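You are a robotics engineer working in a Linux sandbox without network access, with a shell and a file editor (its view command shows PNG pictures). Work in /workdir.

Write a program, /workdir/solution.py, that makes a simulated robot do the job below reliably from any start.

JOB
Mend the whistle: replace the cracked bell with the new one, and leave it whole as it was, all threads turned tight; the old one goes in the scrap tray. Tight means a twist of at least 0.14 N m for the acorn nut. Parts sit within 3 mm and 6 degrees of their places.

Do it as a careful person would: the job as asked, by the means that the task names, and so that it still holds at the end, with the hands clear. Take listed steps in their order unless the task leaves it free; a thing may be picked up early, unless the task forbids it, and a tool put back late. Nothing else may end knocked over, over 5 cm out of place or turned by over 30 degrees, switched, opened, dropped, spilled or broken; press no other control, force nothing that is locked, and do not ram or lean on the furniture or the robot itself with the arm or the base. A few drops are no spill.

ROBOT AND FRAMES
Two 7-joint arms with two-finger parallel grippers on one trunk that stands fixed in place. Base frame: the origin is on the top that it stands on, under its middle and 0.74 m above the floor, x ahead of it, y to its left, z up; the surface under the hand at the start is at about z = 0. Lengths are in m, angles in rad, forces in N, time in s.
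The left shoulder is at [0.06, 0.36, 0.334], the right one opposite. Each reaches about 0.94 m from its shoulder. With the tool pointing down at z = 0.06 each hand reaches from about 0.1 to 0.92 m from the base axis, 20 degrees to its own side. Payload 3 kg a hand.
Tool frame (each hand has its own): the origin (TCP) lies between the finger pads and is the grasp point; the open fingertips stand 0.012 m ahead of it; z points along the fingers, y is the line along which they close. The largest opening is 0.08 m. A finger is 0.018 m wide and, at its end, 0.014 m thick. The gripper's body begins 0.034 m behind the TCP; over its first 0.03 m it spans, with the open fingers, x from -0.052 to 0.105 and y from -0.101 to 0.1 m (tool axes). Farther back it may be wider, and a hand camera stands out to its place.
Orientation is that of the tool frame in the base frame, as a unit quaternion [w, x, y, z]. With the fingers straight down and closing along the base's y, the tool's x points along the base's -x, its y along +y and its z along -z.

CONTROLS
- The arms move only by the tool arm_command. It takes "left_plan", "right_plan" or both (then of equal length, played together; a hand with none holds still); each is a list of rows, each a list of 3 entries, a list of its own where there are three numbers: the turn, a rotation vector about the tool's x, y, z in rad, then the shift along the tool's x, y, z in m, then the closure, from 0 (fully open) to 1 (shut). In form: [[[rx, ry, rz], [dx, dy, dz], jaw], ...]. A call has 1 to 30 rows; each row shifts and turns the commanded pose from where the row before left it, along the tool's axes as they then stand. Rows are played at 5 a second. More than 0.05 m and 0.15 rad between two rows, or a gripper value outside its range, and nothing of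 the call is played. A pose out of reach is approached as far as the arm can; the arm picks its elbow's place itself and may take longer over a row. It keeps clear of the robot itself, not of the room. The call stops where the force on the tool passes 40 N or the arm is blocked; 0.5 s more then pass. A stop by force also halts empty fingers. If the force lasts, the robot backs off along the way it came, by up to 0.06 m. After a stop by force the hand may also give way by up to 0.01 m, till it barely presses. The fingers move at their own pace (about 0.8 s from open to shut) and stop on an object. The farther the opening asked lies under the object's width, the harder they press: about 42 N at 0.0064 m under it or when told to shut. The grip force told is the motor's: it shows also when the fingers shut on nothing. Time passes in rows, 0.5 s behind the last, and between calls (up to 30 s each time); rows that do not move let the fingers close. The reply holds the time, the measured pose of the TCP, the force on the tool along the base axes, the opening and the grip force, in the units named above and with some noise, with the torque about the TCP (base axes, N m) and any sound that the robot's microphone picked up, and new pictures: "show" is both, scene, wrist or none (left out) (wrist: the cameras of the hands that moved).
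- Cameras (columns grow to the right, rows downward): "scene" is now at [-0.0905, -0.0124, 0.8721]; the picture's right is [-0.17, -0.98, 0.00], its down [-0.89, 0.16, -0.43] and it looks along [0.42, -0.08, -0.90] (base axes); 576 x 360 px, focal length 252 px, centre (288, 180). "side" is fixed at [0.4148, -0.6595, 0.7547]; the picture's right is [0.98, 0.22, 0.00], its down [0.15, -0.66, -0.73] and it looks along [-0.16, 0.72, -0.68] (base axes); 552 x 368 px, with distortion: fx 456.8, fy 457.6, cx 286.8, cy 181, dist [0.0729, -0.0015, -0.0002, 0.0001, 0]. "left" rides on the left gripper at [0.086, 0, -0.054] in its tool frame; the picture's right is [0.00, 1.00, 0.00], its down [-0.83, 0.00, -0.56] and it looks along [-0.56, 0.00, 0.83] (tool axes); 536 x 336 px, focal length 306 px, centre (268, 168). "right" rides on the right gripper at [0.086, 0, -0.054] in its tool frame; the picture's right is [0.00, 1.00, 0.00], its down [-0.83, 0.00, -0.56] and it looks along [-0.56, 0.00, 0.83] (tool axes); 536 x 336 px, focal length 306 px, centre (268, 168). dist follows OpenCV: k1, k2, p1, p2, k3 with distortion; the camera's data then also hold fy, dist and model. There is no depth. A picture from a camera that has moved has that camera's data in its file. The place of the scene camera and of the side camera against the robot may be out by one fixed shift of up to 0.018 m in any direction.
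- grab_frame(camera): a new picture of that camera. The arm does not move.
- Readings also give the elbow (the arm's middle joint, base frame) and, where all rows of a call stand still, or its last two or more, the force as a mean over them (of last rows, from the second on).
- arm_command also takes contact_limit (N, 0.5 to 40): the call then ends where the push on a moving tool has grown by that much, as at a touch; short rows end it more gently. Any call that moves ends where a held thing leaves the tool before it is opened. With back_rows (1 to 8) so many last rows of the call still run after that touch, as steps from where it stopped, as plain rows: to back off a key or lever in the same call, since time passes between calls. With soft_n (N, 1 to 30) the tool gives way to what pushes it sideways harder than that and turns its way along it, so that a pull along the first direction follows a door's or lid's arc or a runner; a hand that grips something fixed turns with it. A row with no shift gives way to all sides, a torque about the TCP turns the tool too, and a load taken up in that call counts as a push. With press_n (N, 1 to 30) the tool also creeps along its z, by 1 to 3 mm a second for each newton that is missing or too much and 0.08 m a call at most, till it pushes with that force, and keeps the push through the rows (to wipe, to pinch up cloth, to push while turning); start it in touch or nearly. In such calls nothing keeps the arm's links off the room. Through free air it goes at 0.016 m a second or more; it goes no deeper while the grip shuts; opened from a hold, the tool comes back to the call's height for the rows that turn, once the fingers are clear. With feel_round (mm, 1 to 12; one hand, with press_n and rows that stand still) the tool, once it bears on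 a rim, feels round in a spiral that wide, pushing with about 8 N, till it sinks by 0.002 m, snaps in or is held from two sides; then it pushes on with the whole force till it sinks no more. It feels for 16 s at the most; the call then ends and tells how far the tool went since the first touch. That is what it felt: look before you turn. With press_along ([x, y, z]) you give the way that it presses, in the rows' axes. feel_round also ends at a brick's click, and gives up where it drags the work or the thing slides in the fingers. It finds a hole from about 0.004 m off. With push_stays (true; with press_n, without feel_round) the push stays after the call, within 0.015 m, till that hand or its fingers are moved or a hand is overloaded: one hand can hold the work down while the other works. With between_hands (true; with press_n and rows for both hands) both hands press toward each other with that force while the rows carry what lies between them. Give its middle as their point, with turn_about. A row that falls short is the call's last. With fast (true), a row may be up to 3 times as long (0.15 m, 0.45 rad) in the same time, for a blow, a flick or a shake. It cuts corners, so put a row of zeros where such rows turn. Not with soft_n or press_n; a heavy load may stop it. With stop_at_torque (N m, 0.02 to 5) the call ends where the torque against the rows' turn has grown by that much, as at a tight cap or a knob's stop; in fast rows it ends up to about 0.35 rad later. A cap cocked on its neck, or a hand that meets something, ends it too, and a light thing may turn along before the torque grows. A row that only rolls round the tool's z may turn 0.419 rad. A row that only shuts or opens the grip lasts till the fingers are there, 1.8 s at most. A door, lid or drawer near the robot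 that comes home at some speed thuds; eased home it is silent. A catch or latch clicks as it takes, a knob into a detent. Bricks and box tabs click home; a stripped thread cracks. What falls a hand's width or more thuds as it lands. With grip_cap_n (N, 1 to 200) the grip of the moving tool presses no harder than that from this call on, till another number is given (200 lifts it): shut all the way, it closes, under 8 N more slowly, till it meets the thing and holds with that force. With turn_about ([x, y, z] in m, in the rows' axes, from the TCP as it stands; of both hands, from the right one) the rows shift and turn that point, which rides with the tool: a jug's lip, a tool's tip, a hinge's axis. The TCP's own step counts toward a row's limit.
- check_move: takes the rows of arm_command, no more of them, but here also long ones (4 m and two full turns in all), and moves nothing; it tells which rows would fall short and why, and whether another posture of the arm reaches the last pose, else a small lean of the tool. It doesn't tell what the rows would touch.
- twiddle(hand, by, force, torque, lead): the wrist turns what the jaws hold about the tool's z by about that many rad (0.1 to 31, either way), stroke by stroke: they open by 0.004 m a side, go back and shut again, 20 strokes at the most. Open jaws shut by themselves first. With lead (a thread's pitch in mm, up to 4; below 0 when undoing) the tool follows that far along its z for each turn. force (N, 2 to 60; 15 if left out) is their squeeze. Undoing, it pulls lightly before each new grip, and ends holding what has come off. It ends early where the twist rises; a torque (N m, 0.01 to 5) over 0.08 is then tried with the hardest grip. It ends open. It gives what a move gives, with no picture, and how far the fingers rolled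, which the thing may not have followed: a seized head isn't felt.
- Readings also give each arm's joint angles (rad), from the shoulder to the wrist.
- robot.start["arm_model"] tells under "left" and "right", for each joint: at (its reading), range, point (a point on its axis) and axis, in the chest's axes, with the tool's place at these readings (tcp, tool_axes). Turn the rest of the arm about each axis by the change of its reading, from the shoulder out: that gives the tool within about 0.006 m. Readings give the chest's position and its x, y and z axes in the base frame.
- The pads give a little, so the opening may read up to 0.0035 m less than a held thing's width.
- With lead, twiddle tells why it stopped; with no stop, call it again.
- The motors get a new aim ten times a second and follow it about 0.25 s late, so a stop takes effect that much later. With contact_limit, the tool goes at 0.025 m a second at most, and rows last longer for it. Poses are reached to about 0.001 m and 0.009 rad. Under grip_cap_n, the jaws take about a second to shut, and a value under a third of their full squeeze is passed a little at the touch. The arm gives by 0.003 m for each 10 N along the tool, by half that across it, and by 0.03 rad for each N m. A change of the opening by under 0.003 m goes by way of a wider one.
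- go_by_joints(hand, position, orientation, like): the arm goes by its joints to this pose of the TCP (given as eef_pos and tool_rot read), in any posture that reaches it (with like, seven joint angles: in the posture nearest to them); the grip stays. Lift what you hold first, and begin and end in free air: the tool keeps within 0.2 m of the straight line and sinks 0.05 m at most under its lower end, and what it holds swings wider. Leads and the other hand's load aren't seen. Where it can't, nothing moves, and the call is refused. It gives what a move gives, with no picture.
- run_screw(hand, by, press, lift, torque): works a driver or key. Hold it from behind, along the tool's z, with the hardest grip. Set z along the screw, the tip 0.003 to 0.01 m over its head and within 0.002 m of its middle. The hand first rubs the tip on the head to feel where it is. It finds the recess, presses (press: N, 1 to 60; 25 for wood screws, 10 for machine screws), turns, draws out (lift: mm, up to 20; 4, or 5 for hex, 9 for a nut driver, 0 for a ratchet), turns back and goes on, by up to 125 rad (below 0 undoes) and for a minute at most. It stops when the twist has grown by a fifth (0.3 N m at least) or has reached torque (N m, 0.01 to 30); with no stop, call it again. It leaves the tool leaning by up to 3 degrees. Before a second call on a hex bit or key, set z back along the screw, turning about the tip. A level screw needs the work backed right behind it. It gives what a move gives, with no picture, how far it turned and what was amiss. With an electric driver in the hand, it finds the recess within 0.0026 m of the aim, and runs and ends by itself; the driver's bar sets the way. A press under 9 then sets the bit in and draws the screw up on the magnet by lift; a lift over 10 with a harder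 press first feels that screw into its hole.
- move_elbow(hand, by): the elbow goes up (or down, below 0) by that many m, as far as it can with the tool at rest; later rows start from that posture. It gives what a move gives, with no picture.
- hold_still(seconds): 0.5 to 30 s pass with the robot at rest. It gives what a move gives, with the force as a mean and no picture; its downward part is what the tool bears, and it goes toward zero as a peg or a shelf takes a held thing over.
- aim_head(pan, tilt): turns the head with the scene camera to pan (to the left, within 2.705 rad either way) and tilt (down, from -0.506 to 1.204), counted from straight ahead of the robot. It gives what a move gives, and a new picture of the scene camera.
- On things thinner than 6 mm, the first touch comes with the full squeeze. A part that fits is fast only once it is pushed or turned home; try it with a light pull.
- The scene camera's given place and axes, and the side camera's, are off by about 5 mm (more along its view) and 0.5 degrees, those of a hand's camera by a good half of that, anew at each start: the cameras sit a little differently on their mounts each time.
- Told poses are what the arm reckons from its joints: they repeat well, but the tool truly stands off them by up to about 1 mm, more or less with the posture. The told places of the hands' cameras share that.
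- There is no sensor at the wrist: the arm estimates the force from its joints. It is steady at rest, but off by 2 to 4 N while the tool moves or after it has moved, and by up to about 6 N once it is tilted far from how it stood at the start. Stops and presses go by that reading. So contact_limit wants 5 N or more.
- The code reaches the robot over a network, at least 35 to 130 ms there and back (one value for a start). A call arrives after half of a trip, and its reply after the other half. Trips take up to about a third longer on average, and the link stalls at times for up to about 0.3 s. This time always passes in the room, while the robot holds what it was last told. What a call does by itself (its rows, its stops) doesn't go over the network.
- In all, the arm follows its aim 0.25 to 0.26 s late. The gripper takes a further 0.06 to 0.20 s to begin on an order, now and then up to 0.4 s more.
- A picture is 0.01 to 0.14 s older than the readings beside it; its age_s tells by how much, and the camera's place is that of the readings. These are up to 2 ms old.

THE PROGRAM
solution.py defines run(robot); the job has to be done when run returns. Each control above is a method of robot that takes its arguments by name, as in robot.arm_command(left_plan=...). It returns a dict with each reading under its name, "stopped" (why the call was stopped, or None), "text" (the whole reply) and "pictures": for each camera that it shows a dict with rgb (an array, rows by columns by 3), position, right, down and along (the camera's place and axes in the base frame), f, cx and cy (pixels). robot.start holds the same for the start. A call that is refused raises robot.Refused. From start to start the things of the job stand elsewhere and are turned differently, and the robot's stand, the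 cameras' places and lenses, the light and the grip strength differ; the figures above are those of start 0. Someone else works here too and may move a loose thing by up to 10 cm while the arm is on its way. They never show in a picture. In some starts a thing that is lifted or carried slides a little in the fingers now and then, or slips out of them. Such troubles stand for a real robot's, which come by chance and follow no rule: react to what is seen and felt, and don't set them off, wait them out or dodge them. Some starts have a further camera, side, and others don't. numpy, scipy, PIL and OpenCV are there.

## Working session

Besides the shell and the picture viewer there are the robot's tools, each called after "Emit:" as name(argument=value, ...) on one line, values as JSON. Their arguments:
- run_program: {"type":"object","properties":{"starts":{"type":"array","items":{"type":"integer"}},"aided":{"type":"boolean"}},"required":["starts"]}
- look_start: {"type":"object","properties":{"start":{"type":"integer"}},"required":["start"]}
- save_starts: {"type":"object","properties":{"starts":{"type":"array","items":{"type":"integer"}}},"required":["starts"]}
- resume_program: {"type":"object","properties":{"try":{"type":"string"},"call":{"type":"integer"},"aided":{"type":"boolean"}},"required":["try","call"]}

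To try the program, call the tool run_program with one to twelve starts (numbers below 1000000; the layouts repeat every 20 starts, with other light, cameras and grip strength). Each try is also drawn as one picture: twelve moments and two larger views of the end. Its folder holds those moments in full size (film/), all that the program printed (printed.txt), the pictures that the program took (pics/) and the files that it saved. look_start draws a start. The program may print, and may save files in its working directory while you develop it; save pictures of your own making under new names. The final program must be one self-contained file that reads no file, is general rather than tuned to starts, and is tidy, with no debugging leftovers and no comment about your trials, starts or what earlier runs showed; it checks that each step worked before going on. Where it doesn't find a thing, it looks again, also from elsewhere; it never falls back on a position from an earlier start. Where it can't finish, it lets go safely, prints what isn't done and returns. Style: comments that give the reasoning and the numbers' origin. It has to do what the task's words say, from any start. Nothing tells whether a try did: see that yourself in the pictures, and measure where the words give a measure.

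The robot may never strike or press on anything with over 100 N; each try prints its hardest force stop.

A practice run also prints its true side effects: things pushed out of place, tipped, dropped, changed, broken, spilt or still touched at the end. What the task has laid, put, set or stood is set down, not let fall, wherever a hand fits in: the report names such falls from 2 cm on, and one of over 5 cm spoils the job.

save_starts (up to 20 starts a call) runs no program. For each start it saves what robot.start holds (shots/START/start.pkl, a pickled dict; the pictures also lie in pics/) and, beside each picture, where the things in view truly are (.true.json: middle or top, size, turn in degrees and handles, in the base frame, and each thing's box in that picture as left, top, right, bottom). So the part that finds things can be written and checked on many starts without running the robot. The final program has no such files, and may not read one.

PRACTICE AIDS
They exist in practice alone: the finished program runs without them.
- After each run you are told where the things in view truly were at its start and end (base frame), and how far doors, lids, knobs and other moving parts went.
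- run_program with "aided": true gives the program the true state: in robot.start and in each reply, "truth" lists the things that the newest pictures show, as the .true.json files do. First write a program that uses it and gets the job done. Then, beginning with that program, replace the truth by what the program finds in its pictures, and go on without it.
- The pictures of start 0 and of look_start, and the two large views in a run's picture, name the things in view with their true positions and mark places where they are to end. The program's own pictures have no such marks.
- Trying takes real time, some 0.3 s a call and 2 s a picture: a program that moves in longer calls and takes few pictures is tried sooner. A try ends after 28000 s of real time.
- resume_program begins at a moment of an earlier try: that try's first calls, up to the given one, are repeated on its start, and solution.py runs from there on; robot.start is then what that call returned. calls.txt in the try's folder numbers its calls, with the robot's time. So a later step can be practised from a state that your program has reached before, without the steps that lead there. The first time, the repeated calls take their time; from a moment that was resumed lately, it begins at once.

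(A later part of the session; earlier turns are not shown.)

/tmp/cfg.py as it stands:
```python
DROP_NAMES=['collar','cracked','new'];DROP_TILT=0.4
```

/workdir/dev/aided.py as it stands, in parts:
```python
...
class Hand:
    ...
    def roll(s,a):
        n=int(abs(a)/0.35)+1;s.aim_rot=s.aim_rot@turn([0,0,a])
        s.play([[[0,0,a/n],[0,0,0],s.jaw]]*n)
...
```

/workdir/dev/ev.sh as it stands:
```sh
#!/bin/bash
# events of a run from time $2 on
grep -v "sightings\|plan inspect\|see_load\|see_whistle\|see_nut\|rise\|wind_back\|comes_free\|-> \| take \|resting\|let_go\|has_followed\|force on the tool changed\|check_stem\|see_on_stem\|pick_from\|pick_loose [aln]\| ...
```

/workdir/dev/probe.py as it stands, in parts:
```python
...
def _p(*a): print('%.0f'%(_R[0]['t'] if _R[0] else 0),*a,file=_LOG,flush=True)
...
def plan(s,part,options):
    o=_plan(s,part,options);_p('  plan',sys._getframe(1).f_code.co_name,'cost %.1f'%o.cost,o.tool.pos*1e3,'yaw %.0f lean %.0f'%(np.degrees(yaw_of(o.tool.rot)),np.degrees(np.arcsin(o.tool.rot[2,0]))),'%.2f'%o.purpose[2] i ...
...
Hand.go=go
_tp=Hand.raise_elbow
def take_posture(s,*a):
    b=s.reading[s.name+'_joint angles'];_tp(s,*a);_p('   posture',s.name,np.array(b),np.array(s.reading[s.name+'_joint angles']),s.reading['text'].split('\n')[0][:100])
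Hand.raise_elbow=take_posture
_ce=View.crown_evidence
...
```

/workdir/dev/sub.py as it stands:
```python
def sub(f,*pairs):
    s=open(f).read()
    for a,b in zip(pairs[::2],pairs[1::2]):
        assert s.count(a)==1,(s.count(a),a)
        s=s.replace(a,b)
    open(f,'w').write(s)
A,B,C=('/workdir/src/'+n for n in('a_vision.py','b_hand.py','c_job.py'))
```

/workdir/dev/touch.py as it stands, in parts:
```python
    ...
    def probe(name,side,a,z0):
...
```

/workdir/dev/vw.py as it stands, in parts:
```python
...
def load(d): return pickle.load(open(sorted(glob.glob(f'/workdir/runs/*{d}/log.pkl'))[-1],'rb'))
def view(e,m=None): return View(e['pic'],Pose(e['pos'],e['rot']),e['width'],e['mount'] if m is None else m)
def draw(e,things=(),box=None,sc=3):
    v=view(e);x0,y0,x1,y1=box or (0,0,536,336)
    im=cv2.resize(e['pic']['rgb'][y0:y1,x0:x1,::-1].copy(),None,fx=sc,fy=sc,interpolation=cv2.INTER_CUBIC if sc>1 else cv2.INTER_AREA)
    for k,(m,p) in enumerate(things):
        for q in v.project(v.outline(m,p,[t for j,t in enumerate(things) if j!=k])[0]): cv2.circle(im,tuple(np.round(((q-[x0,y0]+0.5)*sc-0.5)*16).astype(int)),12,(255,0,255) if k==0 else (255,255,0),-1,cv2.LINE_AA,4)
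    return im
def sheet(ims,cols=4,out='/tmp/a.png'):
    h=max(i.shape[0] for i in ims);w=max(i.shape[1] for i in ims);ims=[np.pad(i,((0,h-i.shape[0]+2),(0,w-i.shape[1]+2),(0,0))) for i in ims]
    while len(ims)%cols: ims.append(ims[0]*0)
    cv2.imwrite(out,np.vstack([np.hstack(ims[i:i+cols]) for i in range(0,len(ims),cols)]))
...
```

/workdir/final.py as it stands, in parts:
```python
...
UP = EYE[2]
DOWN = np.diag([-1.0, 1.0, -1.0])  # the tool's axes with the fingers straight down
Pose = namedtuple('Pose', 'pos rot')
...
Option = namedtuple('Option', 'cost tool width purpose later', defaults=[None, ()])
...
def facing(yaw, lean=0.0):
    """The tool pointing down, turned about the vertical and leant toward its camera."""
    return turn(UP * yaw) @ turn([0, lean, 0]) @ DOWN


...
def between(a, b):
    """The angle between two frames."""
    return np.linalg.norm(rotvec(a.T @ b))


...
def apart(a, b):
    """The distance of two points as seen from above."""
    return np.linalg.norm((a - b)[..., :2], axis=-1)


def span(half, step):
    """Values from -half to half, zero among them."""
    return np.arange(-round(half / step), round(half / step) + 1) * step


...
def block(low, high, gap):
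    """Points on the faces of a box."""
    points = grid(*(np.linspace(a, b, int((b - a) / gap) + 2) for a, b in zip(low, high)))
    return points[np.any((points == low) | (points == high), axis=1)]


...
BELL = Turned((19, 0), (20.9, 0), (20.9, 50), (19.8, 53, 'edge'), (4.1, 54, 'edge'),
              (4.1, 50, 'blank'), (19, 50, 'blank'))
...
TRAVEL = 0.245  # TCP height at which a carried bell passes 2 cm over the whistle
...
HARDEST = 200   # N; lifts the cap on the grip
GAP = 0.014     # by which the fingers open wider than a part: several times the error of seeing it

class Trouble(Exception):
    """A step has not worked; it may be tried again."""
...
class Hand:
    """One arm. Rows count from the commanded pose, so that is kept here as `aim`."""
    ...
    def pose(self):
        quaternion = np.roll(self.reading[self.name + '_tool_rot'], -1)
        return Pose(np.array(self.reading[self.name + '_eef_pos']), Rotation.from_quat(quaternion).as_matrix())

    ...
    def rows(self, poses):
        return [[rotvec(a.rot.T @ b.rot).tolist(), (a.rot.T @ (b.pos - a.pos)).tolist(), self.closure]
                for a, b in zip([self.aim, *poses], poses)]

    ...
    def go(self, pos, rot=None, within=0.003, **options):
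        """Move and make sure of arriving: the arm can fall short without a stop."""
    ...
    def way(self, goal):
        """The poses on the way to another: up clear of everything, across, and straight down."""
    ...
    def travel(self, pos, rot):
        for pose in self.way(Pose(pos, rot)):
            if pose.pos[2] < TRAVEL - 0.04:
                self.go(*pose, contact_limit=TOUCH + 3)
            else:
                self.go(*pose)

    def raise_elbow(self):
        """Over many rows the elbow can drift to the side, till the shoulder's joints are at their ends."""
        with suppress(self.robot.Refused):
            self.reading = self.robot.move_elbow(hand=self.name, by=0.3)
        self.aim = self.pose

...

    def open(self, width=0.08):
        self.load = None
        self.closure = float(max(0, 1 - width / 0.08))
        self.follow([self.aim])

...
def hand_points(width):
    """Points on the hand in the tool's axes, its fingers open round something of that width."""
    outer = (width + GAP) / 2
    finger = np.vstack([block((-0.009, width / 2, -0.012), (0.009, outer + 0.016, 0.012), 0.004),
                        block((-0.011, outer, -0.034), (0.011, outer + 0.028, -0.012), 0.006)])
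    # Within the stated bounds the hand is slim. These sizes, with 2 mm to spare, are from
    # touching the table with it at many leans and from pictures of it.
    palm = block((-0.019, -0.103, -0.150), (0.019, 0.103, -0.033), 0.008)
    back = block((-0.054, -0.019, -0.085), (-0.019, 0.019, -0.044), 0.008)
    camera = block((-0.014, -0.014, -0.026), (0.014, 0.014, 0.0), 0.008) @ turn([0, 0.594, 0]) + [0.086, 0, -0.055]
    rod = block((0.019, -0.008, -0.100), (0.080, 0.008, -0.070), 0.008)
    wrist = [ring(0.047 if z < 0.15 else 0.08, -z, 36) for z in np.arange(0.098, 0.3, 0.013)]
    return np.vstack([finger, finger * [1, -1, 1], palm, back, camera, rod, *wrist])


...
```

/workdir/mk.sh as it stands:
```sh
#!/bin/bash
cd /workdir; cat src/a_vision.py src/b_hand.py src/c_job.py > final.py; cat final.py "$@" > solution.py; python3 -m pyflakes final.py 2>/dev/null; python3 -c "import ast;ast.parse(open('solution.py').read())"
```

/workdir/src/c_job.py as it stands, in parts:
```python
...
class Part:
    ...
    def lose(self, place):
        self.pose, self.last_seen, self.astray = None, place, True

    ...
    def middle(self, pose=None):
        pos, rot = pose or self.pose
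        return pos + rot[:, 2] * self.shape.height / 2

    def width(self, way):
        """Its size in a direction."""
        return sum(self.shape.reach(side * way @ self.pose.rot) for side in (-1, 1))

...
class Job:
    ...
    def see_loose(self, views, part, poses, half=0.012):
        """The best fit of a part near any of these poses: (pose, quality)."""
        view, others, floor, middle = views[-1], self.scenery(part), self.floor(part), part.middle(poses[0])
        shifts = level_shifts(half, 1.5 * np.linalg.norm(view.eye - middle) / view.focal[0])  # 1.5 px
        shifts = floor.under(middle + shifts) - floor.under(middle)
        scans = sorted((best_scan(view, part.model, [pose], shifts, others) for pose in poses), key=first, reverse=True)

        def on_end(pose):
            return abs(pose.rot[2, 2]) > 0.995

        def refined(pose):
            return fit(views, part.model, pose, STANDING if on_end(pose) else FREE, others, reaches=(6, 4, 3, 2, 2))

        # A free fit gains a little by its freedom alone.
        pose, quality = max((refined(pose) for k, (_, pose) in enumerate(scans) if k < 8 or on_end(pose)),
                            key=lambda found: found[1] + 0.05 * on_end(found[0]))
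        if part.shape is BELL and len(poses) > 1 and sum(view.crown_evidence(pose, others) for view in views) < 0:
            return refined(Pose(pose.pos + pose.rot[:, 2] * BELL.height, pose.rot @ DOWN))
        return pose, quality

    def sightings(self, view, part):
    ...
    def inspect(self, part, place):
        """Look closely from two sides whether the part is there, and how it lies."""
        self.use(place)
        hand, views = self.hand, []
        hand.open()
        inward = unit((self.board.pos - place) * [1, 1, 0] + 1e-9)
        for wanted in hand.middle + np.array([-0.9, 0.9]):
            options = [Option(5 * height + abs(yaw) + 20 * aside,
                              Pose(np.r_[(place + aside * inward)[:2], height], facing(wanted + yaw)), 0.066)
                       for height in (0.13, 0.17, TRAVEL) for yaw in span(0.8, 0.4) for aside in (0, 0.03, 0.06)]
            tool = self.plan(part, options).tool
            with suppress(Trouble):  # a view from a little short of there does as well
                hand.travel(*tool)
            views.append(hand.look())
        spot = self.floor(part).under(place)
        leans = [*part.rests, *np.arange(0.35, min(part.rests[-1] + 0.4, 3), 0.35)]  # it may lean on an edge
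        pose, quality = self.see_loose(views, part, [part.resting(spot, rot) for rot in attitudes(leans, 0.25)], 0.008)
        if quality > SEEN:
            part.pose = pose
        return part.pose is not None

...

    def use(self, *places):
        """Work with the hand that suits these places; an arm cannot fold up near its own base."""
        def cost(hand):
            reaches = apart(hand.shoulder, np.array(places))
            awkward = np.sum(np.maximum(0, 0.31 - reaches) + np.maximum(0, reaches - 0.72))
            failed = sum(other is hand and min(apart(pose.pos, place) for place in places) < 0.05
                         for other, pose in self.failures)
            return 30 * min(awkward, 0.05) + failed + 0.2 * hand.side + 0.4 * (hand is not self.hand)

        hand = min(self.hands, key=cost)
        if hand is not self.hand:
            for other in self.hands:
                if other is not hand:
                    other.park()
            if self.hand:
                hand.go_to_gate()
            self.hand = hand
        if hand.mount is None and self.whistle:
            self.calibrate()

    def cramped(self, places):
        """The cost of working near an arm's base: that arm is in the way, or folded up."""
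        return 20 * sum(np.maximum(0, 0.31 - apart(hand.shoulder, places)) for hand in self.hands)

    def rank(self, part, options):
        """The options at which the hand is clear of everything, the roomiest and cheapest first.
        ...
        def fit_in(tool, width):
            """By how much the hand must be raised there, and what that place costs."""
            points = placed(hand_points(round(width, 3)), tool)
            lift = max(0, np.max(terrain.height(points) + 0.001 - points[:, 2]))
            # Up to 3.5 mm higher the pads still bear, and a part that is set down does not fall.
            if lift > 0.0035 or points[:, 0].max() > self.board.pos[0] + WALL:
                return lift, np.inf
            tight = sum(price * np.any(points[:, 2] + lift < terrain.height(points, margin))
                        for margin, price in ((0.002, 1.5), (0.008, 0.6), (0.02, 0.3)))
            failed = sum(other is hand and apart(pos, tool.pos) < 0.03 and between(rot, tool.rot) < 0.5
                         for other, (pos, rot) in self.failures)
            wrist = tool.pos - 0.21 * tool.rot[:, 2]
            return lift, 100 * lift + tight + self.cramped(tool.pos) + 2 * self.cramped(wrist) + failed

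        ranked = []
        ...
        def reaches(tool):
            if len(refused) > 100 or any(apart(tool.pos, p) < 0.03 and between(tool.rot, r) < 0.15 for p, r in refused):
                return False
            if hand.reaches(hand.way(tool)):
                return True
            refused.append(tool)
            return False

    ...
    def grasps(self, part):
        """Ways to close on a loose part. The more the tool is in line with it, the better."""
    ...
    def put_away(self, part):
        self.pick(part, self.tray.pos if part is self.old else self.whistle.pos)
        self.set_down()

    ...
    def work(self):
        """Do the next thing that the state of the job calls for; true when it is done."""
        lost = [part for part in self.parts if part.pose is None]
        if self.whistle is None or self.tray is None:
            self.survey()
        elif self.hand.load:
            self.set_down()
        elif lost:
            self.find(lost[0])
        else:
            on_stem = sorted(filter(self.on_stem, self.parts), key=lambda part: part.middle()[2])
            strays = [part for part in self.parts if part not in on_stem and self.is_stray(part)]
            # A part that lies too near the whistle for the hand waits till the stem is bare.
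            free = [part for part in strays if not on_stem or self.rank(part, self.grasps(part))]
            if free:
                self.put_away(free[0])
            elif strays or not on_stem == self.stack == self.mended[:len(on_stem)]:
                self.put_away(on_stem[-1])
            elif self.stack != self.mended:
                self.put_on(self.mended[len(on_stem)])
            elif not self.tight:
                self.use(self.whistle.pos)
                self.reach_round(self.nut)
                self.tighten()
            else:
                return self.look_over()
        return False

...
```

```bash
cd /workdir && cat > dev/e2.sh <<'E'
#!/bin/bash
/workdir/dev/ev.sh $1 ${2:-0} 2000 | grep -v "hold\|^[0-9]* inspect\|crown\|^[0-9]* set_down\|recover\|! put_\|thread\|unscrew\|calibrate" | awk '!/fit #/ || /q 0.[4-9]/'| cut -c1-${4:-115} | head -${3:-40}
E
chmod +x dev/e2.sh; grep "inspect\|sightings.* q 0.[6-9]" runs/044_start110/dbg.txt | sed 's/   */ /g' | cut -c1-110 | head -12; dev/e2.sh 044_start110 400 44
```

```text
41 fit #6 sightings new bell q 0.96 [210.9 239.3 36. ] err [-0.1 -0.7 -0. ] tilt 0/0
41 inspect new bell right
54 plan inspect cost 6.1 [224.4 180.8 170. ] yaw -6 lean 0 0
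62 ! inspect the right hand has no way to handle the new bell there
62 inspect new bell right
64 plan inspect cost 0.9 [216.9 -51. 170. ] yaw -6 lean 0 0
72 plan inspect cost 0.7 [216.9 -51. 130. ] yaw 97 lean 0 0
82 fit #9 inspect new bell q 0.40 [209.3 -57.4 44.5] err [ -1.7 -297.4 8.5] tilt 142/0
82 inspect new bell right
84 ! inspect the right hand has no way to handle the new bell there
91 fit #10 sightings new bell q 0.94 [210.8 239.6 36. ] err [-0.2 -0.4 -0. ] tilt 0/0
91 fit #10 sightings new bell q 0.64 [326. -77.2 29.7] err [ 115. -317.2 -6.3] tilt 90/0
599 plan set_down cost 0.5 [310.1 175.2 22.1] yaw -69 lean -0 0.00 0
622 fit #61 set_down acorn nut q 0.88 [307.7 175.1 24. ] err [-1.3 -0.9 0. ] tilt 0/0
622 put_away lock collar left
651 stop [286.9 35.1 245.2] ['heard: thud'] F [-1.2, -1.2, 1.6]
651 ! test drop lock collar [ 31.1 -35.8 236.2] 0.29
656 find lock collar left
709 fit #67 inspect lock collar q 0.71 [366.5 -44.7 4.5] err [ 0.5 -0.7 -0.5] tilt 0/0
709 put_away cracked bell right
740 stop [256.1 23.5 245.1] ['heard: thud'] F [-1.5, -1.1, 0.2]
740 ! test drop cracked bell [ -0.8 -47.3 236.1] 0.37
745 find cracked bell right
818 fit #73 inspect cracked bell q 0.90 [210.7 239.1 36. ] err [ 37.7 241.1 6. ] tilt 0/90
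818 put_away cracked bell right
818 pick_loose cracked bell right
818 plan pick_loose cost 5.1 [210.7 239.1 52. ] yaw -0 lean 52 0
848 plan set_down cost 1.9 [323.6 114.3 52.3] yaw 69 lean 52 0.00 0
855 stop [209. 238.9 331.3] stopped in row 9 (right hand): the held thing left the tool; ['heard: thud'] F [-1.3, -
855 ! go travel right [209. 238.9 331.3] to [210.8 239.4 331.2] [0.691, 0.49, 0.497, 1.562, 0.585, 1.543, 1.038] t:
855 ! set_down the cracked bell slipped out of the fingers
860 find cracked bell right
914 ! inspect the right hand has no way to handle the cracked bell there
999 fit #85 inspect cracked bell q 0.88 [172.8 -2.6 30. ] err [-0.2 -0.6 0. ] tilt 89/90
999 put_away cracked bell right
999 pick_loose cracked bell right
999 plan pick_loose cost 8.7 [172.8 -2.6 30. ] yaw 93 lean -17 0
1024 plan set_down cost 8.0 [324.7 130.1 30.6] yaw 160 lean -0 1.57 1
1086 ! set_down the cracked bell is not where it was put
1095 find cracked bell left
1146 fit #93 inspect cracked bell q 0.89 [209.7 241.1 36. ] err [-96.3 123.1 -0. ] tilt 0/110
1146 put_away cracked bell right
1146 pick_loose cracked bell right
1146 plan pick_loose cost 4.8 [209.7 241.1 52. ] yaw -11 lean 40 0
1177 stop [209.5 240.2 81.5] stopped in row 4 (right hand): the held thing left the tool; [] F [-0.4, -1.2, -0.6]
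1177 ! go pick_loose right [209.5 240.2 81.5] to [210.2 240.8 82. ] [0.798, 0.724, 0.421, 1.817, 0.531, 0.892, 0.95
1177 ! pick_loose the cracked bell slipped out of the fingers
1186 find cracked bell right
1251 fit #99 inspect cracked bell q 0.88 [209.2 241.1 36. ] err [-96.8 123.1 -0. ] tilt 0/110
1251 put_away cracked bell right
1251 pick_loose cracked bell right
1251 plan pick_loose cost 5.0 [209.2 241.1 52. ] yaw -46 lean 34 0
1282 plan set_down cost 1.7 [310.5 10.7 53. ] yaw -0 lean 34 0.00 0
1342 fit #105 inspect cracked bell q 0.90 [309.7 10.8 36. ] err [ 3.7 -107.2 -0. ] tilt 0/110
1342 put_away cracked bell left
1342 pick_loose cracked bell left
```

```bash
cd /workdir && grep -l "left the tool" runs/*/dbg.txt runs/*/printed.txt 2>/dev/null | cut -d/ -f2 | sort -u | tr '\n' ' '; echo; grep "left the tool" runs/*/dbg.txt | sed 's/   */ /g; s/runs.//; s/.dbg.txt//; s/stopped in//; s/the held thing left the tool//' | cut -c1-110; dev/e2.sh 044_start113 300 14; dev/e2.sh 044_start111 380 22;  dev/e2.sh 044_start112 400 12
```

```text
004_start0 016_start2 021_start3 030_start0 044_start110 044_start113 
016_start2:373 stop [377.9 205.8 243.6]  row 6 (right hand): ; [] F [-0.4, 0.7, 1.9]
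021_start3:393 stop [183.8 167.2 112.2]  row 3 (right hand): ; [] F [-0.5, 0.0, -1.3]
030_start0:764 stop [393.8 214. 55.2]  row 1 (right hand): ; [] F [1.3, 1.5, -0.2]
030_start0:889 stop [411.8 170.1 79.5]  row 7 (right hand): ; [] F [1.0, 0.9, 0.4]
030_start0:1536 stop [411.6 168.2 245.4]  row 7 (left hand): ; [] F [-1.3, 1.2, -1.0]
030_start0:1654 stop [359.3 18.1 183.7]  row 1 (right hand): ; [] F [-1.0, 1.2, -0.9]
044_start110:855 stop [209. 238.9 331.3]  row 9 (right hand): ; ['heard: thud'] F [-1.3, -1.0, 0.7]
044_start110:1177 stop [209.5 240.2 81.5]  row 4 (right hand): ; [] F [-0.4, -1.2, -0.6]
044_start113:335 stop [123.7 54.2 98.7]  row 6 (right hand): ; ['heard: thud'] F [0.3, -2.2, 1.6]
324 plan set_down cost 1.6 [124.3 54.3 22.1] yaw 0 lean -0 0.00 0
335 stop [123.7 54.2 98.7] stopped in row 6 (right hand): the held thing left the tool; ['heard: thud'] F [0.3, -2.
335 ! go set_down right [123.7 54.2 98.7] to [124.3 54.3 52.1] [0.705, 0.161, 0.658, 2.658, -0.283, 0.368, 1.621] t
335 ! set_down the acorn nut slipped out of the fingers
343 find acorn nut right
410 fit #42 inspect acorn nut q 0.94 [124.7 53.7 24. ] err [ 0.7 -0.3 -0. ] tilt 0/0
410 put_away lock collar left
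457 stop [184.8 42.4 244.3] ['heard: thud'] F [-0.5, -1.9, 0.7]
457 ! test drop lock collar [-25.8 -28.3 235.3] 0.32
462 find lock collar right
529 fit #48 inspect lock collar q 0.76 [169.3 17.8 13.5] err [ 0.3 -0.2 -0.5] tilt 0/180
529 put_away cracked bell right
577 ! test drop cracked bell [ -1.6 -17.6 235.8] 0.29
582 find cracked bell left
381 find lock collar right
550 fit #54 inspect lock collar q 0.78 [399. 289.5 13.5] err [ 1. 0.5 -0.5] tilt 0/0
550 put_away cracked bell right
598 stop [352.1 -2.7 244.6] ['heard: thud'] F [-0.5, -0.3, -1.2]
598 ! test drop cracked bell [ -9.9 -123.2 235.6] 0.37
603 find cracked bell left
651 fit #59 inspect cracked bell q 0.71 [334.9 0.3 34.6] err [1.9 0.3 0.6] tilt 88/90
651 put_away cracked bell right
651 pick_loose cracked bell right
651 plan pick_loose cost 9.4 [346.3 3.2 36. ] yaw -24 lean 34 0
686 plan set_down cost 1.9 [275.8 76.2 48.2] yaw 69 lean -44 0.15 0
706 ! go set_down right [275.5 75.2 82. ] to [275.8 76.2 78.2] [1.51, 0.328, -0.354, 2.428, 2.866, 0.375, -2.826] t
706 ! set_down the right hand stopped 4 mm short of its aim
717 find cracked bell right
721 ! go travel right [296.2 84.1 339. ] to [390.3 120.5 420. ] [2.684, -0.173, -1.491, 2.023, 2.838, -0.574, -2.75
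721 ! find the right hand stopped 129 mm short of its aim
730 ! go travel right [306. 45.6 338.6] to [ 430. -420. 400.] [2.222, -0.192, -1.089, 2.11, 2.855, -0.572, -2.742] 
738 ! go travel right [311.9 17.5 337.5] to [ 430. -420. 400.] [2.011, -0.241, -0.913, 2.176, 2.831, -0.574, -2.7] 
747 ! go travel right [319.2 -10.7 335.7] to [ 430. -420. 400.] [1.789, -0.269, -0.749, 2.236, 2.852, -0.572, -2.71
756 ! go travel right [325.9 -38.2 333.7] to [ 430. -420. 400.] [1.658, -0.314, -0.665, 2.292, 2.838, -0.572, -2.68
764 ! go travel right [332. -61. 331.2] to [ 430. -420. 400.] [1.571, -0.347, -0.623, 2.332, 2.827, -0.576, -2.674]
773 ! go travel right [335.4 -74.1 330.9] to [ 430. -420. 400.] [1.499, -0.367, -0.588, 2.356, 2.847, -0.567, -2.69
469 fit #48 inspect lock collar q 0.79 [195. 70.6 13.5] err [-0. 0.6 -0.5] tilt 0/0
469 put_away cracked bell right
516 stop [254.3 -56. 245.7] ['heard: thud'] F [1.9, 0.1, 1.2]
516 ! test drop cracked bell [ -5.6 -77.2 236.7] 0.29
521 find cracked bell left
636 fit #58 inspect cracked bell q 0.88 [340.6 153.4 36. ] err [875.6 669.4 755. ] tilt 0/90
636 put_away cracked bell right
636 pick_loose cracked bell right
636 ! pick_loose the right hand has no way to handle the cracked bell there
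645 put_away cracked bell right
659 pick_loose cracked bell left
659 ! pick_loose the left hand has no way to handle the cracked bell there
```

```bash
cd /workdir && grep -n "" runs/044_start110/calls.txt | sed -n '20,32p' | cut -d: -f2 | tr '\n' ';'; cat > /tmp/t1.py <<'E'

def run(robot):
    np.set_printoptions(precision=2,suppress=True,linewidth=200)
    h=Hand(robot,'right');r=robot.start
    print(h.pose.pos,np.degrees(h.yaw),r['left_joint angles'],r['right_joint angles'],r['left_elbow'],r['right_elbow'])
    def table(p):
      for z in (0.052,0.13,0.245):
        print(p,z,''.join('o' if h.reaches(h.way(Pose(np.array([*p,z]),facing(yaw)))) else '.' for yaw in np.arange(-0.8,4.9,0.2)))
    table((0.211,0.24));table((0.17,0.27))
    print(robot.check_move(right_plan=h.rows(h.way(Pose(np.array([0.211,0.24,0.13]),facing(1.7)))))['text'])
    L=Hand(robot,'left')
    for pos,yaw in (((0.30,0.88,0.40),1),((0.06,0.95,0.40),1.5),((-0.2,0.88,0.40),2)):
        L.go(np.array(pos),facing(yaw));print(L.reading['left_joint angles'],L.reading['left_elbow'])
        table((0.211,0.24));table((0.17,0.27))
        if pos[0]<0.1:break
E
./mk.sh /tmp/t1.py
```

```text
20 27.9 s arm_command;21 28.5 s check_move;22 29.7 s arm_command;23 31.3 s arm_command;24 32.0 s arm_command;25 38.8 s check_move;26 39.8 s arm_command;27 40.6 s arm_command;28 53.8 s arm_command;29 53.9 s check_move;30 55.9 s arm_command;31 61.4 s arm_command;32 62.2 s arm_command;
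```

Emit:
resume_program(try="044_start110", call=22)

```text
start 110: the program ran to its end; ended at 66 s after 525 calls; force stops 0; side effects: none; picture: runs/045_start110/film.png
truly, at the start (base frame, m): new bell middle [0.211, 0.24, 0.036], turned 125.0 degrees; lock collar middle [0.26, 0.07, 0.147], turned -90.0 degrees; acorn nut middle [0.26, 0.07, 0.167], turned -90.0 degrees; cracked bell middle [0.26, 0.07, 0.116], turned -90.0 degrees; scrap tray top [0.25, -0.08, 0.013], turned 90.0 degrees; leaflet middle [0.511, 0.142, 0.133], turned -91.0 degrees
truly, at the end (base frame, m): new bell middle [0.211, 0.24, 0.036], turned 125.0 degrees; lock collar middle [0.26, 0.07, 0.147], turned -90.0 degrees; acorn nut middle [0.26, 0.07, 0.167], turned -90.0 degrees; cracked bell middle [0.26, 0.07, 0.116], turned -90.0 degrees; scrap tray top [0.25, -0.08, 0.013], turned 90.0 degrees; whistle body middle [0.26, 0.069, 0.085], turned -90.0 degrees; whistle board middle [0.25, 0.07, 0.005], turned -90.0 degrees; scrap tray middle [0.25, -0.08, 0.023], turned -90.0 degrees; leaflet middle [0.511, 0.142, 0.133], turned -91.0 degrees
[0.26 0.07 0.29] 28.71128654641043 [-0.553, 0.044, -0.593, 1.848, 0.026, 1.257, -0.157] [0.66, -0.195, 0.475, 2.374, 0.105, 0.944, 0.564] [0.106, 0.4429, 0.6468] [0.0449, -0.3239, 0.6581]
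(0.211, 0.24) 0.052 ..............oo.oo..........
(0.211, 0.24) 0.13 ..............oo.oo..........
(0.211, 0.24) 0.245 ..............oo.oo..........
(0.17, 0.27) 0.052 .............................
(0.17, 0.27) 0.13 .............................
(0.17, 0.27) 0.245 .............................
right hand would fall short: row 1, 2 (row 1: the arm would meet the other arm; short by 0.053 m and 0.349 rad; another posture of the arm reaches the last pose)
[-0.555, 0.042, -0.595, 1.848, 0.024, 1.258, -0.159] [0.1051, 0.4421, 0.6471]
(0.211, 0.24) 0.052 ..............oo.oo..........
(0.211, 0.24) 0.13 ..............oo.oo..........
(0.211, 0.24) 0.245 ..............oo.oo..........
(0.17, 0.27) 0.052 .............................
(0.17, 0.27) 0.13 .............................
(0.17, 0.27) 0.245 .............................
[-0.803, 0.133, -0.815, 1.775, 0.103, 1.281, -0.148] [0.085, 0.4721, 0.64]
(0.211, 0.24) 0.052 .............................
(0.211, 0.24) 0.13 .............................
(0.211, 0.24) 0.245 .............................
(0.17, 0.27) 0.052 .............................
(0.17, 0.27) 0.13 .............................
(0.17, 0.27) 0.245 .............................
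```

```bash
cd /workdir && cat > /tmp/t1.py <<'E'

def run(robot):
    np.set_printoptions(precision=2,suppress=True,linewidth=200)
    h=Hand(robot,'right');r=robot.start
    def table(p):
      for z in (0.052,):
        print(p,z,''.join('o' if h.reaches(h.way(Pose(np.array([*p,z]),facing(yaw)))) else '.' for yaw in np.arange(-0.8,4.9,0.2)))
    for like in ([0.8,0,-1.95,1.85,0,1.25,-0.15],[1.1,-0.3,-2.2,1.85,0,1.25,-0.15],[0.5,-0.3,-1.6,1.85,0,1.25,-0.15],[-1.1,0,0,1.85,0,1.25,-0.15]):
        q=robot.go_by_joints(hand='left',position=r['left_eef_pos'],orientation=r['left_tool_rot'],like=like)
        print(q['left_joint angles'],q['left_elbow'],q['stopped'])
        for p in ((0.211,0.24),(0.17,0.27),(0.17,0.20),(0.25,0.33)): table(p)
E
./mk.sh /tmp/t1.py
```

```text
(no output)
```

Emit:
resume_program(try="044_start110", call=22)

```text
start 110: the program ran to its end; ended at 68 s after 468 calls; force stops 0; side effects: none; picture: runs/046_start110/film.png
truly, at the start (base frame, m): new bell middle [0.211, 0.24, 0.036], turned 125.0 degrees; lock collar middle [0.26, 0.07, 0.147], turned -90.0 degrees; acorn nut middle [0.26, 0.07, 0.167], turned -90.0 degrees; cracked bell middle [0.26, 0.07, 0.116], turned -90.0 degrees; scrap tray top [0.25, -0.08, 0.013], turned 90.0 degrees; leaflet middle [0.511, 0.142, 0.133], turned -91.0 degrees
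truly, at the end (base frame, m): new bell middle [0.211, 0.24, 0.036], turned 125.0 degrees; lock collar middle [0.26, 0.07, 0.147], turned -90.0 degrees; acorn nut middle [0.26, 0.07, 0.167], turned -90.0 degrees; cracked bell middle [0.26, 0.07, 0.116], turned -90.0 degrees; whistle body middle [0.26, 0.069, 0.085], turned -90.0 degrees; whistle board middle [0.25, 0.07, 0.005], turned -90.0 degrees; scrap tray middle [0.25, -0.08, 0.023], turned -90.0 degrees; leaflet middle [0.511, 0.142, 0.133], turned -91.0 degrees
[0.756, -0.117, -1.843, 1.85, -0.119, 1.26, -0.051] [0.0721, 0.4581, 0.6451] None
(0.211, 0.24) 0.052 ....oo......oooooooooo.....oo
(0.17, 0.27) 0.052 .............................
(0.17, 0.2) 0.052 ..ooo.....ooooooooooo.....oo.
(0.25, 0.33) 0.052 ......o.......ooooooooo......
[0.949, -0.073, -2.058, 1.85, -0.066, 1.257, -0.087] [0.083, 0.4529, 0.6462] None
(0.211, 0.24) 0.052 ....oo......oooooooooo.....oo
(0.17, 0.27) 0.052 .............................
(0.17, 0.2) 0.052 ..ooo.....ooooooooooo.....oo.
(0.25, 0.33) 0.052 ..............oooooooo.......
[0.689, -0.166, -1.754, 1.847, -0.173, 1.267, -0.012] [0.0599, 0.465, 0.643] None
(0.211, 0.24) 0.052 ....oo......oooooooooo.....oo
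(0.17, 0.27) 0.052 .............................
(0.17, 0.2) 0.052 ..ooo.....ooooooooooo.....oo.
(0.25, 0.33) 0.052 ......oo......ooooooooo......
[-1.082, 0.037, -0.054, 1.848, 0.003, 1.257, -0.14] [0.1, 0.4451, 0.647] None
(0.211, 0.24) 0.052 .............................
(0.17, 0.27) 0.052 .............................
(0.17, 0.2) 0.052 ..........ooooooo............
(0.25, 0.33) 0.052 .............................
```

```bash
cd /workdir && cat > /tmp/e.py <<'E'
import sys;sys.path.insert(0,'/workdir/dev')
from sub import *
s=open(B).read();a=s.index('    def raise_elbow');b=s.index('    def open(self')
s=s[:a]+'''    def take_posture(self, pose, first_joint, third_joint):
        """Go by the joints, to a posture with the elbow up. The two arms read alike when mirrored."""
        with suppress(self.robot.Refused):
            quaternion = np.roll(Rotation.from_matrix(pose.rot).as_quat(), 1)
            self.reading = self.robot.go_by_joints(
                hand=self.name, position=pose.pos.tolist(), orientation=quaternion.tolist(),
                like=[first_joint, 0, third_joint, 1.85, 0, 1.25, 0])
        self.aim = self.pose

    def go_to_gate(self):
        with suppress(self.robot.Refused):  # the elbow drifts to the side over many rows
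            self.reading = self.robot.move_elbow(hand=self.name, by=0.3)
        self.aim = self.pose
        try:
            self.travel(self.gate, DOWN)
        except Trouble:
            # Rows cannot turn back a wrist that has flipped over. A move by the joints
            # can, but it swings wide, so it is made high up and well off the wall.
            x, y, z = self.pose.pos - WRIST * (self.pose.rot[:, 2] + UP)
            self.take_posture(Pose(np.array([np.clip(x, 0.28, 0.33), y, max(z, 0.4)]), DOWN), 0.8, 0)
            self.travel(self.gate, DOWN)

    def park(self):
        """Stretch out to the side, so that the elbow too is out of the other arm's way."""
        self.go_to_gate()
        self.go(np.array([0.30, 0.88 * self.side, 0.40]), facing(self.side), step=0.04)
        # With the upper arm upright, the first and third joints turn against each other
        # while the hand stays put. That brings the shoulder's narrow side round to the board.
        self.take_posture(self.aim, 0.8, -1.95)

    def unpark(self):
        self.take_posture(self.aim, -1.15, 0)
        self.go_to_gate()

'''+s[b:]
open(B,'w').write(s)
sub(B,'''GAP = 0.014 ''','''WRIST = 0.21    # how far the wrist's joints lie behind the TCP
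GAP = 0.014 ''')
sub(C,'''        if hand is not self.hand:
            for other in self.hands:
                if other is not hand:
                    other.park()
            if self.hand:
                hand.go_to_gate()
            self.hand = hand
''','''        if hand is not self.hand:
            idle, = set(self.hands) - {hand}
            idle.park()
            was_parked, self.hand = self.hand is not None, hand
            if was_parked:
                hand.unpark()
''',
'''            wrist = tool.pos - 0.21 * tool.rot[:, 2]
            return lift, 100 * lift + tight + self.cramped(tool.pos) + 2 * self.cramped(wrist) + failed
''','''            folded = max(0, 0.29 - apart(hand.shoulder, tool.pos - WRIST * tool.rot[:, 2]))
            return lift, 100 * lift + tight + self.cramped(tool.pos) + 40 * folded + failed
''',
'''            return refined(Pose(pose.pos + pose.rot[:, 2] * BELL.height, pose.rot @ DOWN))
        return pose, quality
''','''            pose, quality = refined(Pose(pose.pos + pose.rot[:, 2] * BELL.height, pose.rot @ DOWN))
        # The bells have one outline, and the nut's knurl has the collar's.
        mistaken = any(np.linalg.norm(part.middle(pose) - other.middle()) < 0.015
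                       for other in self.parts if other is not part and other.pose)
        return pose, 0.0 if mistaken else quality
''',
'''        for wanted in hand.middle + np.array([-0.9, 0.9]):
            options = [Option(5 * height + abs(yaw) + 20 * aside,
                              Pose(np.r_[(place + aside * inward)[:2], height], facing(wanted + yaw)), 0.066)
                       for height in (0.13, 0.17, TRAVEL) for yaw in span(0.8, 0.4) for aside in (0, 0.03, 0.06)]
            tool = self.plan(part, options).tool
''','''        for wanted in hand.middle + np.array([-0.9, 0.9]):
            tools = [(5 * height + abs(yaw) + 20 * aside,
                      Pose(np.r_[(place + aside * inward)[:2], height], facing(wanted + yaw)))
                     for height in (0.13, 0.17, TRAVEL) for yaw in span(2.4, 0.4) for aside in (0, 0.03, 0.06)]
            tool = self.plan(part, [Option(cost, tool, 0.066) for cost, tool in tools
                                    if all(between(tool.rot, view.tool.rot) > 0.7 for view in views)]).tool
''',
'''            free = [part for part in strays if not on_stem or self.rank(part, self.grasps(part))]
            if free:
                self.put_away(free[0])
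''','''            free = [part for part in strays if self.rank(part, self.grasps(part))]
            if free or strays and not on_stem:
                self.put_away(min(free or strays, key=lambda part: self.failed_near(part.middle(), *self.hands)))
''',
'''            failed = sum(other is hand and min(apart(pose.pos, place) for place in places) < 0.05
                         for other, pose in self.failures)
''','''            failed = max(self.failed_near(place, hand) for place in places)
''',
'''    def use(self, *places):''','''    def failed_near(self, place, *hands):
        return sum(hand in hands and apart(pose.pos, place) < 0.05 for hand, pose in self.failures)

    def use(self, *places):''')
sub('/workdir/dev/probe.py','_tp=Hand.raise_elbow','_tp=Hand.take_posture','Hand.raise_elbow=take_posture','Hand.take_posture=take_posture')
E
python3 /tmp/e.py
cat > dev/y.py <<'E'

# ---- drop test: opens the fingers at a random row of a carry
_rng=[None];_left=[DROP_N]
_fo=Hand.follow
def follow(s,poses,**o):
    if _rng[0] is None: _rng[0]=np.random.default_rng(int(abs(s.robot.start['left_eef_pos'][0]+s.robot.start['right_eef_pos'][1])*1e5)+DROP_SEED)
    st=[f.name for f in traceback.extract_stack()]
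    if s.load and _left[0] and 'go' in st and not set(st)&{'unscrew','tighten','wind_back','let_go'} and np.linalg.norm(poses[-1].pos-s.aim.pos)>0.02:
        hit=np.flatnonzero(_rng[0].random(len(poses))<DROP_P)
        if len(hit):
            _left[0]-=1;_fo(s,poses[:hit[0]+1],**o);part=s.load;s.load=None;w=s.opening;s.closure=float(1-(w+.004)/.08);_fo(s,[s.aim]*2);part.lose(s.pose.pos)
            _p('  ! test drop',part.name,s.pose.pos*1e3);raise Trouble('test drop of the '+part.name)
    return _fo(s,poses,**o)
Hand.follow=follow
E
cat > /tmp/t1.py <<'E'

def run(robot):
    h=Hand(robot,'right');r=robot.start;print(h.pose.pos,r['right_joint angles'])
    h.go_to_gate();print(h.pose.pos,h.reading['right_joint angles'])
    h.park();print(h.pose.pos,h.reading['right_joint angles']);h.unpark();print(h.pose.pos,h.reading['right_joint angles'])
E
./mk.sh /tmp/t1.py; grep -n "" runs/044_start111/calls.txt | awk '$2>719 && $2<727' | cut -d: -f2 | tr '\n' ';'
```

```text
453 719.2 s arm_command;454 720.0 s arm_command;455 720.9 s arm_command;456 721.9 s arm_command;457 725.5 s hold_still;458 726.3 s arm_command;
```

Emit:
resume_program(try="044_start111", call=458)

```text
start 111: the program ran to its end; ended at 756 s after 14 calls; force stops 0; side effects: none; picture: runs/047_start111/film.png
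truly, at the start (base frame, m): new bell middle [0.281, 0.283, 0.036], turned -159.0 degrees; lock collar middle [0.36, 0.12, 0.147], turned -90.0 degrees; acorn nut middle [0.36, 0.12, 0.167], turned -90.0 degrees; cracked bell middle [0.36, 0.12, 0.116], turned -90.0 degrees; scrap tray top [0.35, -0.03, 0.013], turned 90.0 degrees; leaflet middle [0.593, 0.022, 0.133], turned -93.0 degrees; whistle body middle [0.36, 0.119, 0.085], turned -90.0 degrees; whistle board middle [0.35, 0.12, 0.005], turned -90.0 degrees; scrap tray middle [0.35, -0.03, 0.023], turned -90.0 degrees
truly, at the end (base frame, m): new bell middle [0.281, 0.283, 0.036], turned -159.0 degrees; lock collar middle [0.398, 0.289, 0.014], turned -83.0 degrees; acorn nut middle [0.38, 0.241, 0.024], turned -129.0 degrees; cracked bell middle [0.286, 0.06, 0.039], turned -15.0 degrees; scrap tray top [0.32, 0.067, 0.074], turned 155.0 degrees
[0.2961 0.0839 0.3391] [2.684, -0.173, -1.491, 2.023, 2.838, -0.574, -2.754]
[ 0.4315 -0.4197  0.3997] [0.045, -0.586, -0.173, 2.454, -0.094, 1.267, -0.072]
[ 0.3003 -0.8801  0.3995] [0.761, -0.12, -1.848, 1.848, -0.12, 1.262, -0.056]
[ 0.4291 -0.4192  0.4012] [-0.515, -0.609, 0.293, 2.449, 0.175, 1.292, -0.318]
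```

```bash
cd /workdir && awk '$1>=640 && $1<=690' runs/044_start111/dbg.txt | sed 's/   */ /g' | cut -c1-120 | head -14; cat > /tmp/v.py <<'E'
import sys;sys.path.insert(0,'/workdir/dev')
from vw import *
L=load('044_start111');ims=[]
for k in (59,60,61,62):
    e=L[k];print(k,e['tag'],[(t['name'],t['centre'],t['tilt'],t['yaw']) for t in e['truth'] if 'centre' in t and t['name'] in('scrap tray','cracked bell')])
    ims.append(draw(e,[],sc=0.75))
sheet(ims,4)
E
python3 /tmp/v.py
```

```text
640 plan inspect cost 0.7 [336.1 0.8 130. ] yaw 97 lean 0 0
651 crown -1 ['0.36 7/11', '-0.60 23/25']
651 crown 0 ['-0.20 29/28', '-0.11 29/28']
651 fit #59 inspect cracked bell q 0.71 [334.9 0.3 34.6] err [1.9 0.3 0.6] tilt 88/90
651 -> True [0.4, 1.1, -0.8]
651 put_away cracked bell right
651 pick_loose cracked bell right
651 plan pick_loose cost 9.4 [346.3 3.2 36. ] yaw -24 lean 34 0
671 fit #60 measured_grip cracked bell q 0.82 [334.6 0.7 35.5] err [1.6 0.7 1.5] tilt 87/90
676 fit #61 measured_grip cracked bell q 0.75 [334.8 0.6 35.1] err [1.8 0.6 1.1] tilt 87/90
679 take cracked bell right
684 hold [28.5 -0. 22.7] 0.0444 22.0
686 set_down right
686 plan set_down cost 1.9 [275.8 76.2 48.2] yaw 69 lean -44 0.15 0
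59 inspect [('cracked bell', [0.333, 0.0, 0.034], 90, -87.0), ('scrap tray', [0.35, -0.03, 0.023], 0, -90.0)]
60 measured_grip [('cracked bell', [0.333, 0.0, 0.034], 90, -87.0), ('scrap tray', [0.35, -0.03, 0.023], 0, -90.0)]
61 measured_grip [('cracked bell', [0.333, 0.0, 0.034], 90, -87.0), ('scrap tray', [0.35, -0.03, 0.023], 0, -90.0)]Traceback (most recent call last):
  File "/tmp/v.py", line 5, in <module>
    e=L[k];print(k,e['tag'],[(t['name'],t['centre'],t['tilt'],t['yaw']) for t in e['truth'] if 'centre' in t and t['name'] in('scrap tray','cracked bell')])
      ~^^^
IndexError: list index out of range
```

View /tmp/a.png

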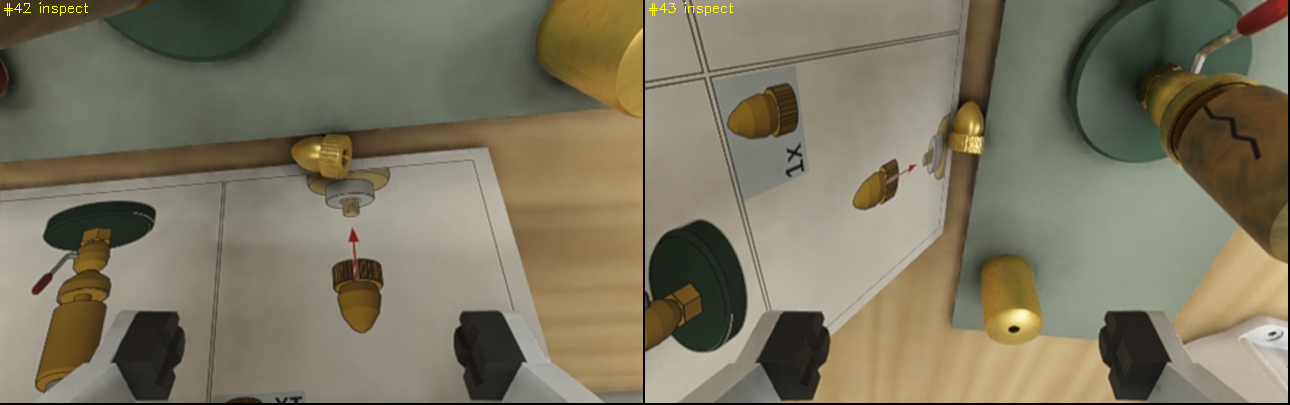

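```bash
cd /workdir && cat > /tmp/e.py <<'E'
import sys;sys.path.insert(0,'/workdir/dev')
from sub import *
sub(B,'block((-0.009, width / 2, -0.012)','block((-0.009, 0, -0.012)',
'''    """Points on the hand in the tool's axes, its fingers open round something of that width."""''',
'''    """Points on the hand in the tool's axes, and on the space that its fingers sweep to close on that width."""''')
E
python3 /tmp/e.py; echo "DROP_N=2;DROP_P=0.012;DROP_SEED=0" > /tmp/cfg.py; ./mk.sh dev/probe.py /tmp/cfg.py dev/y.py
```

```text
(no output)
```

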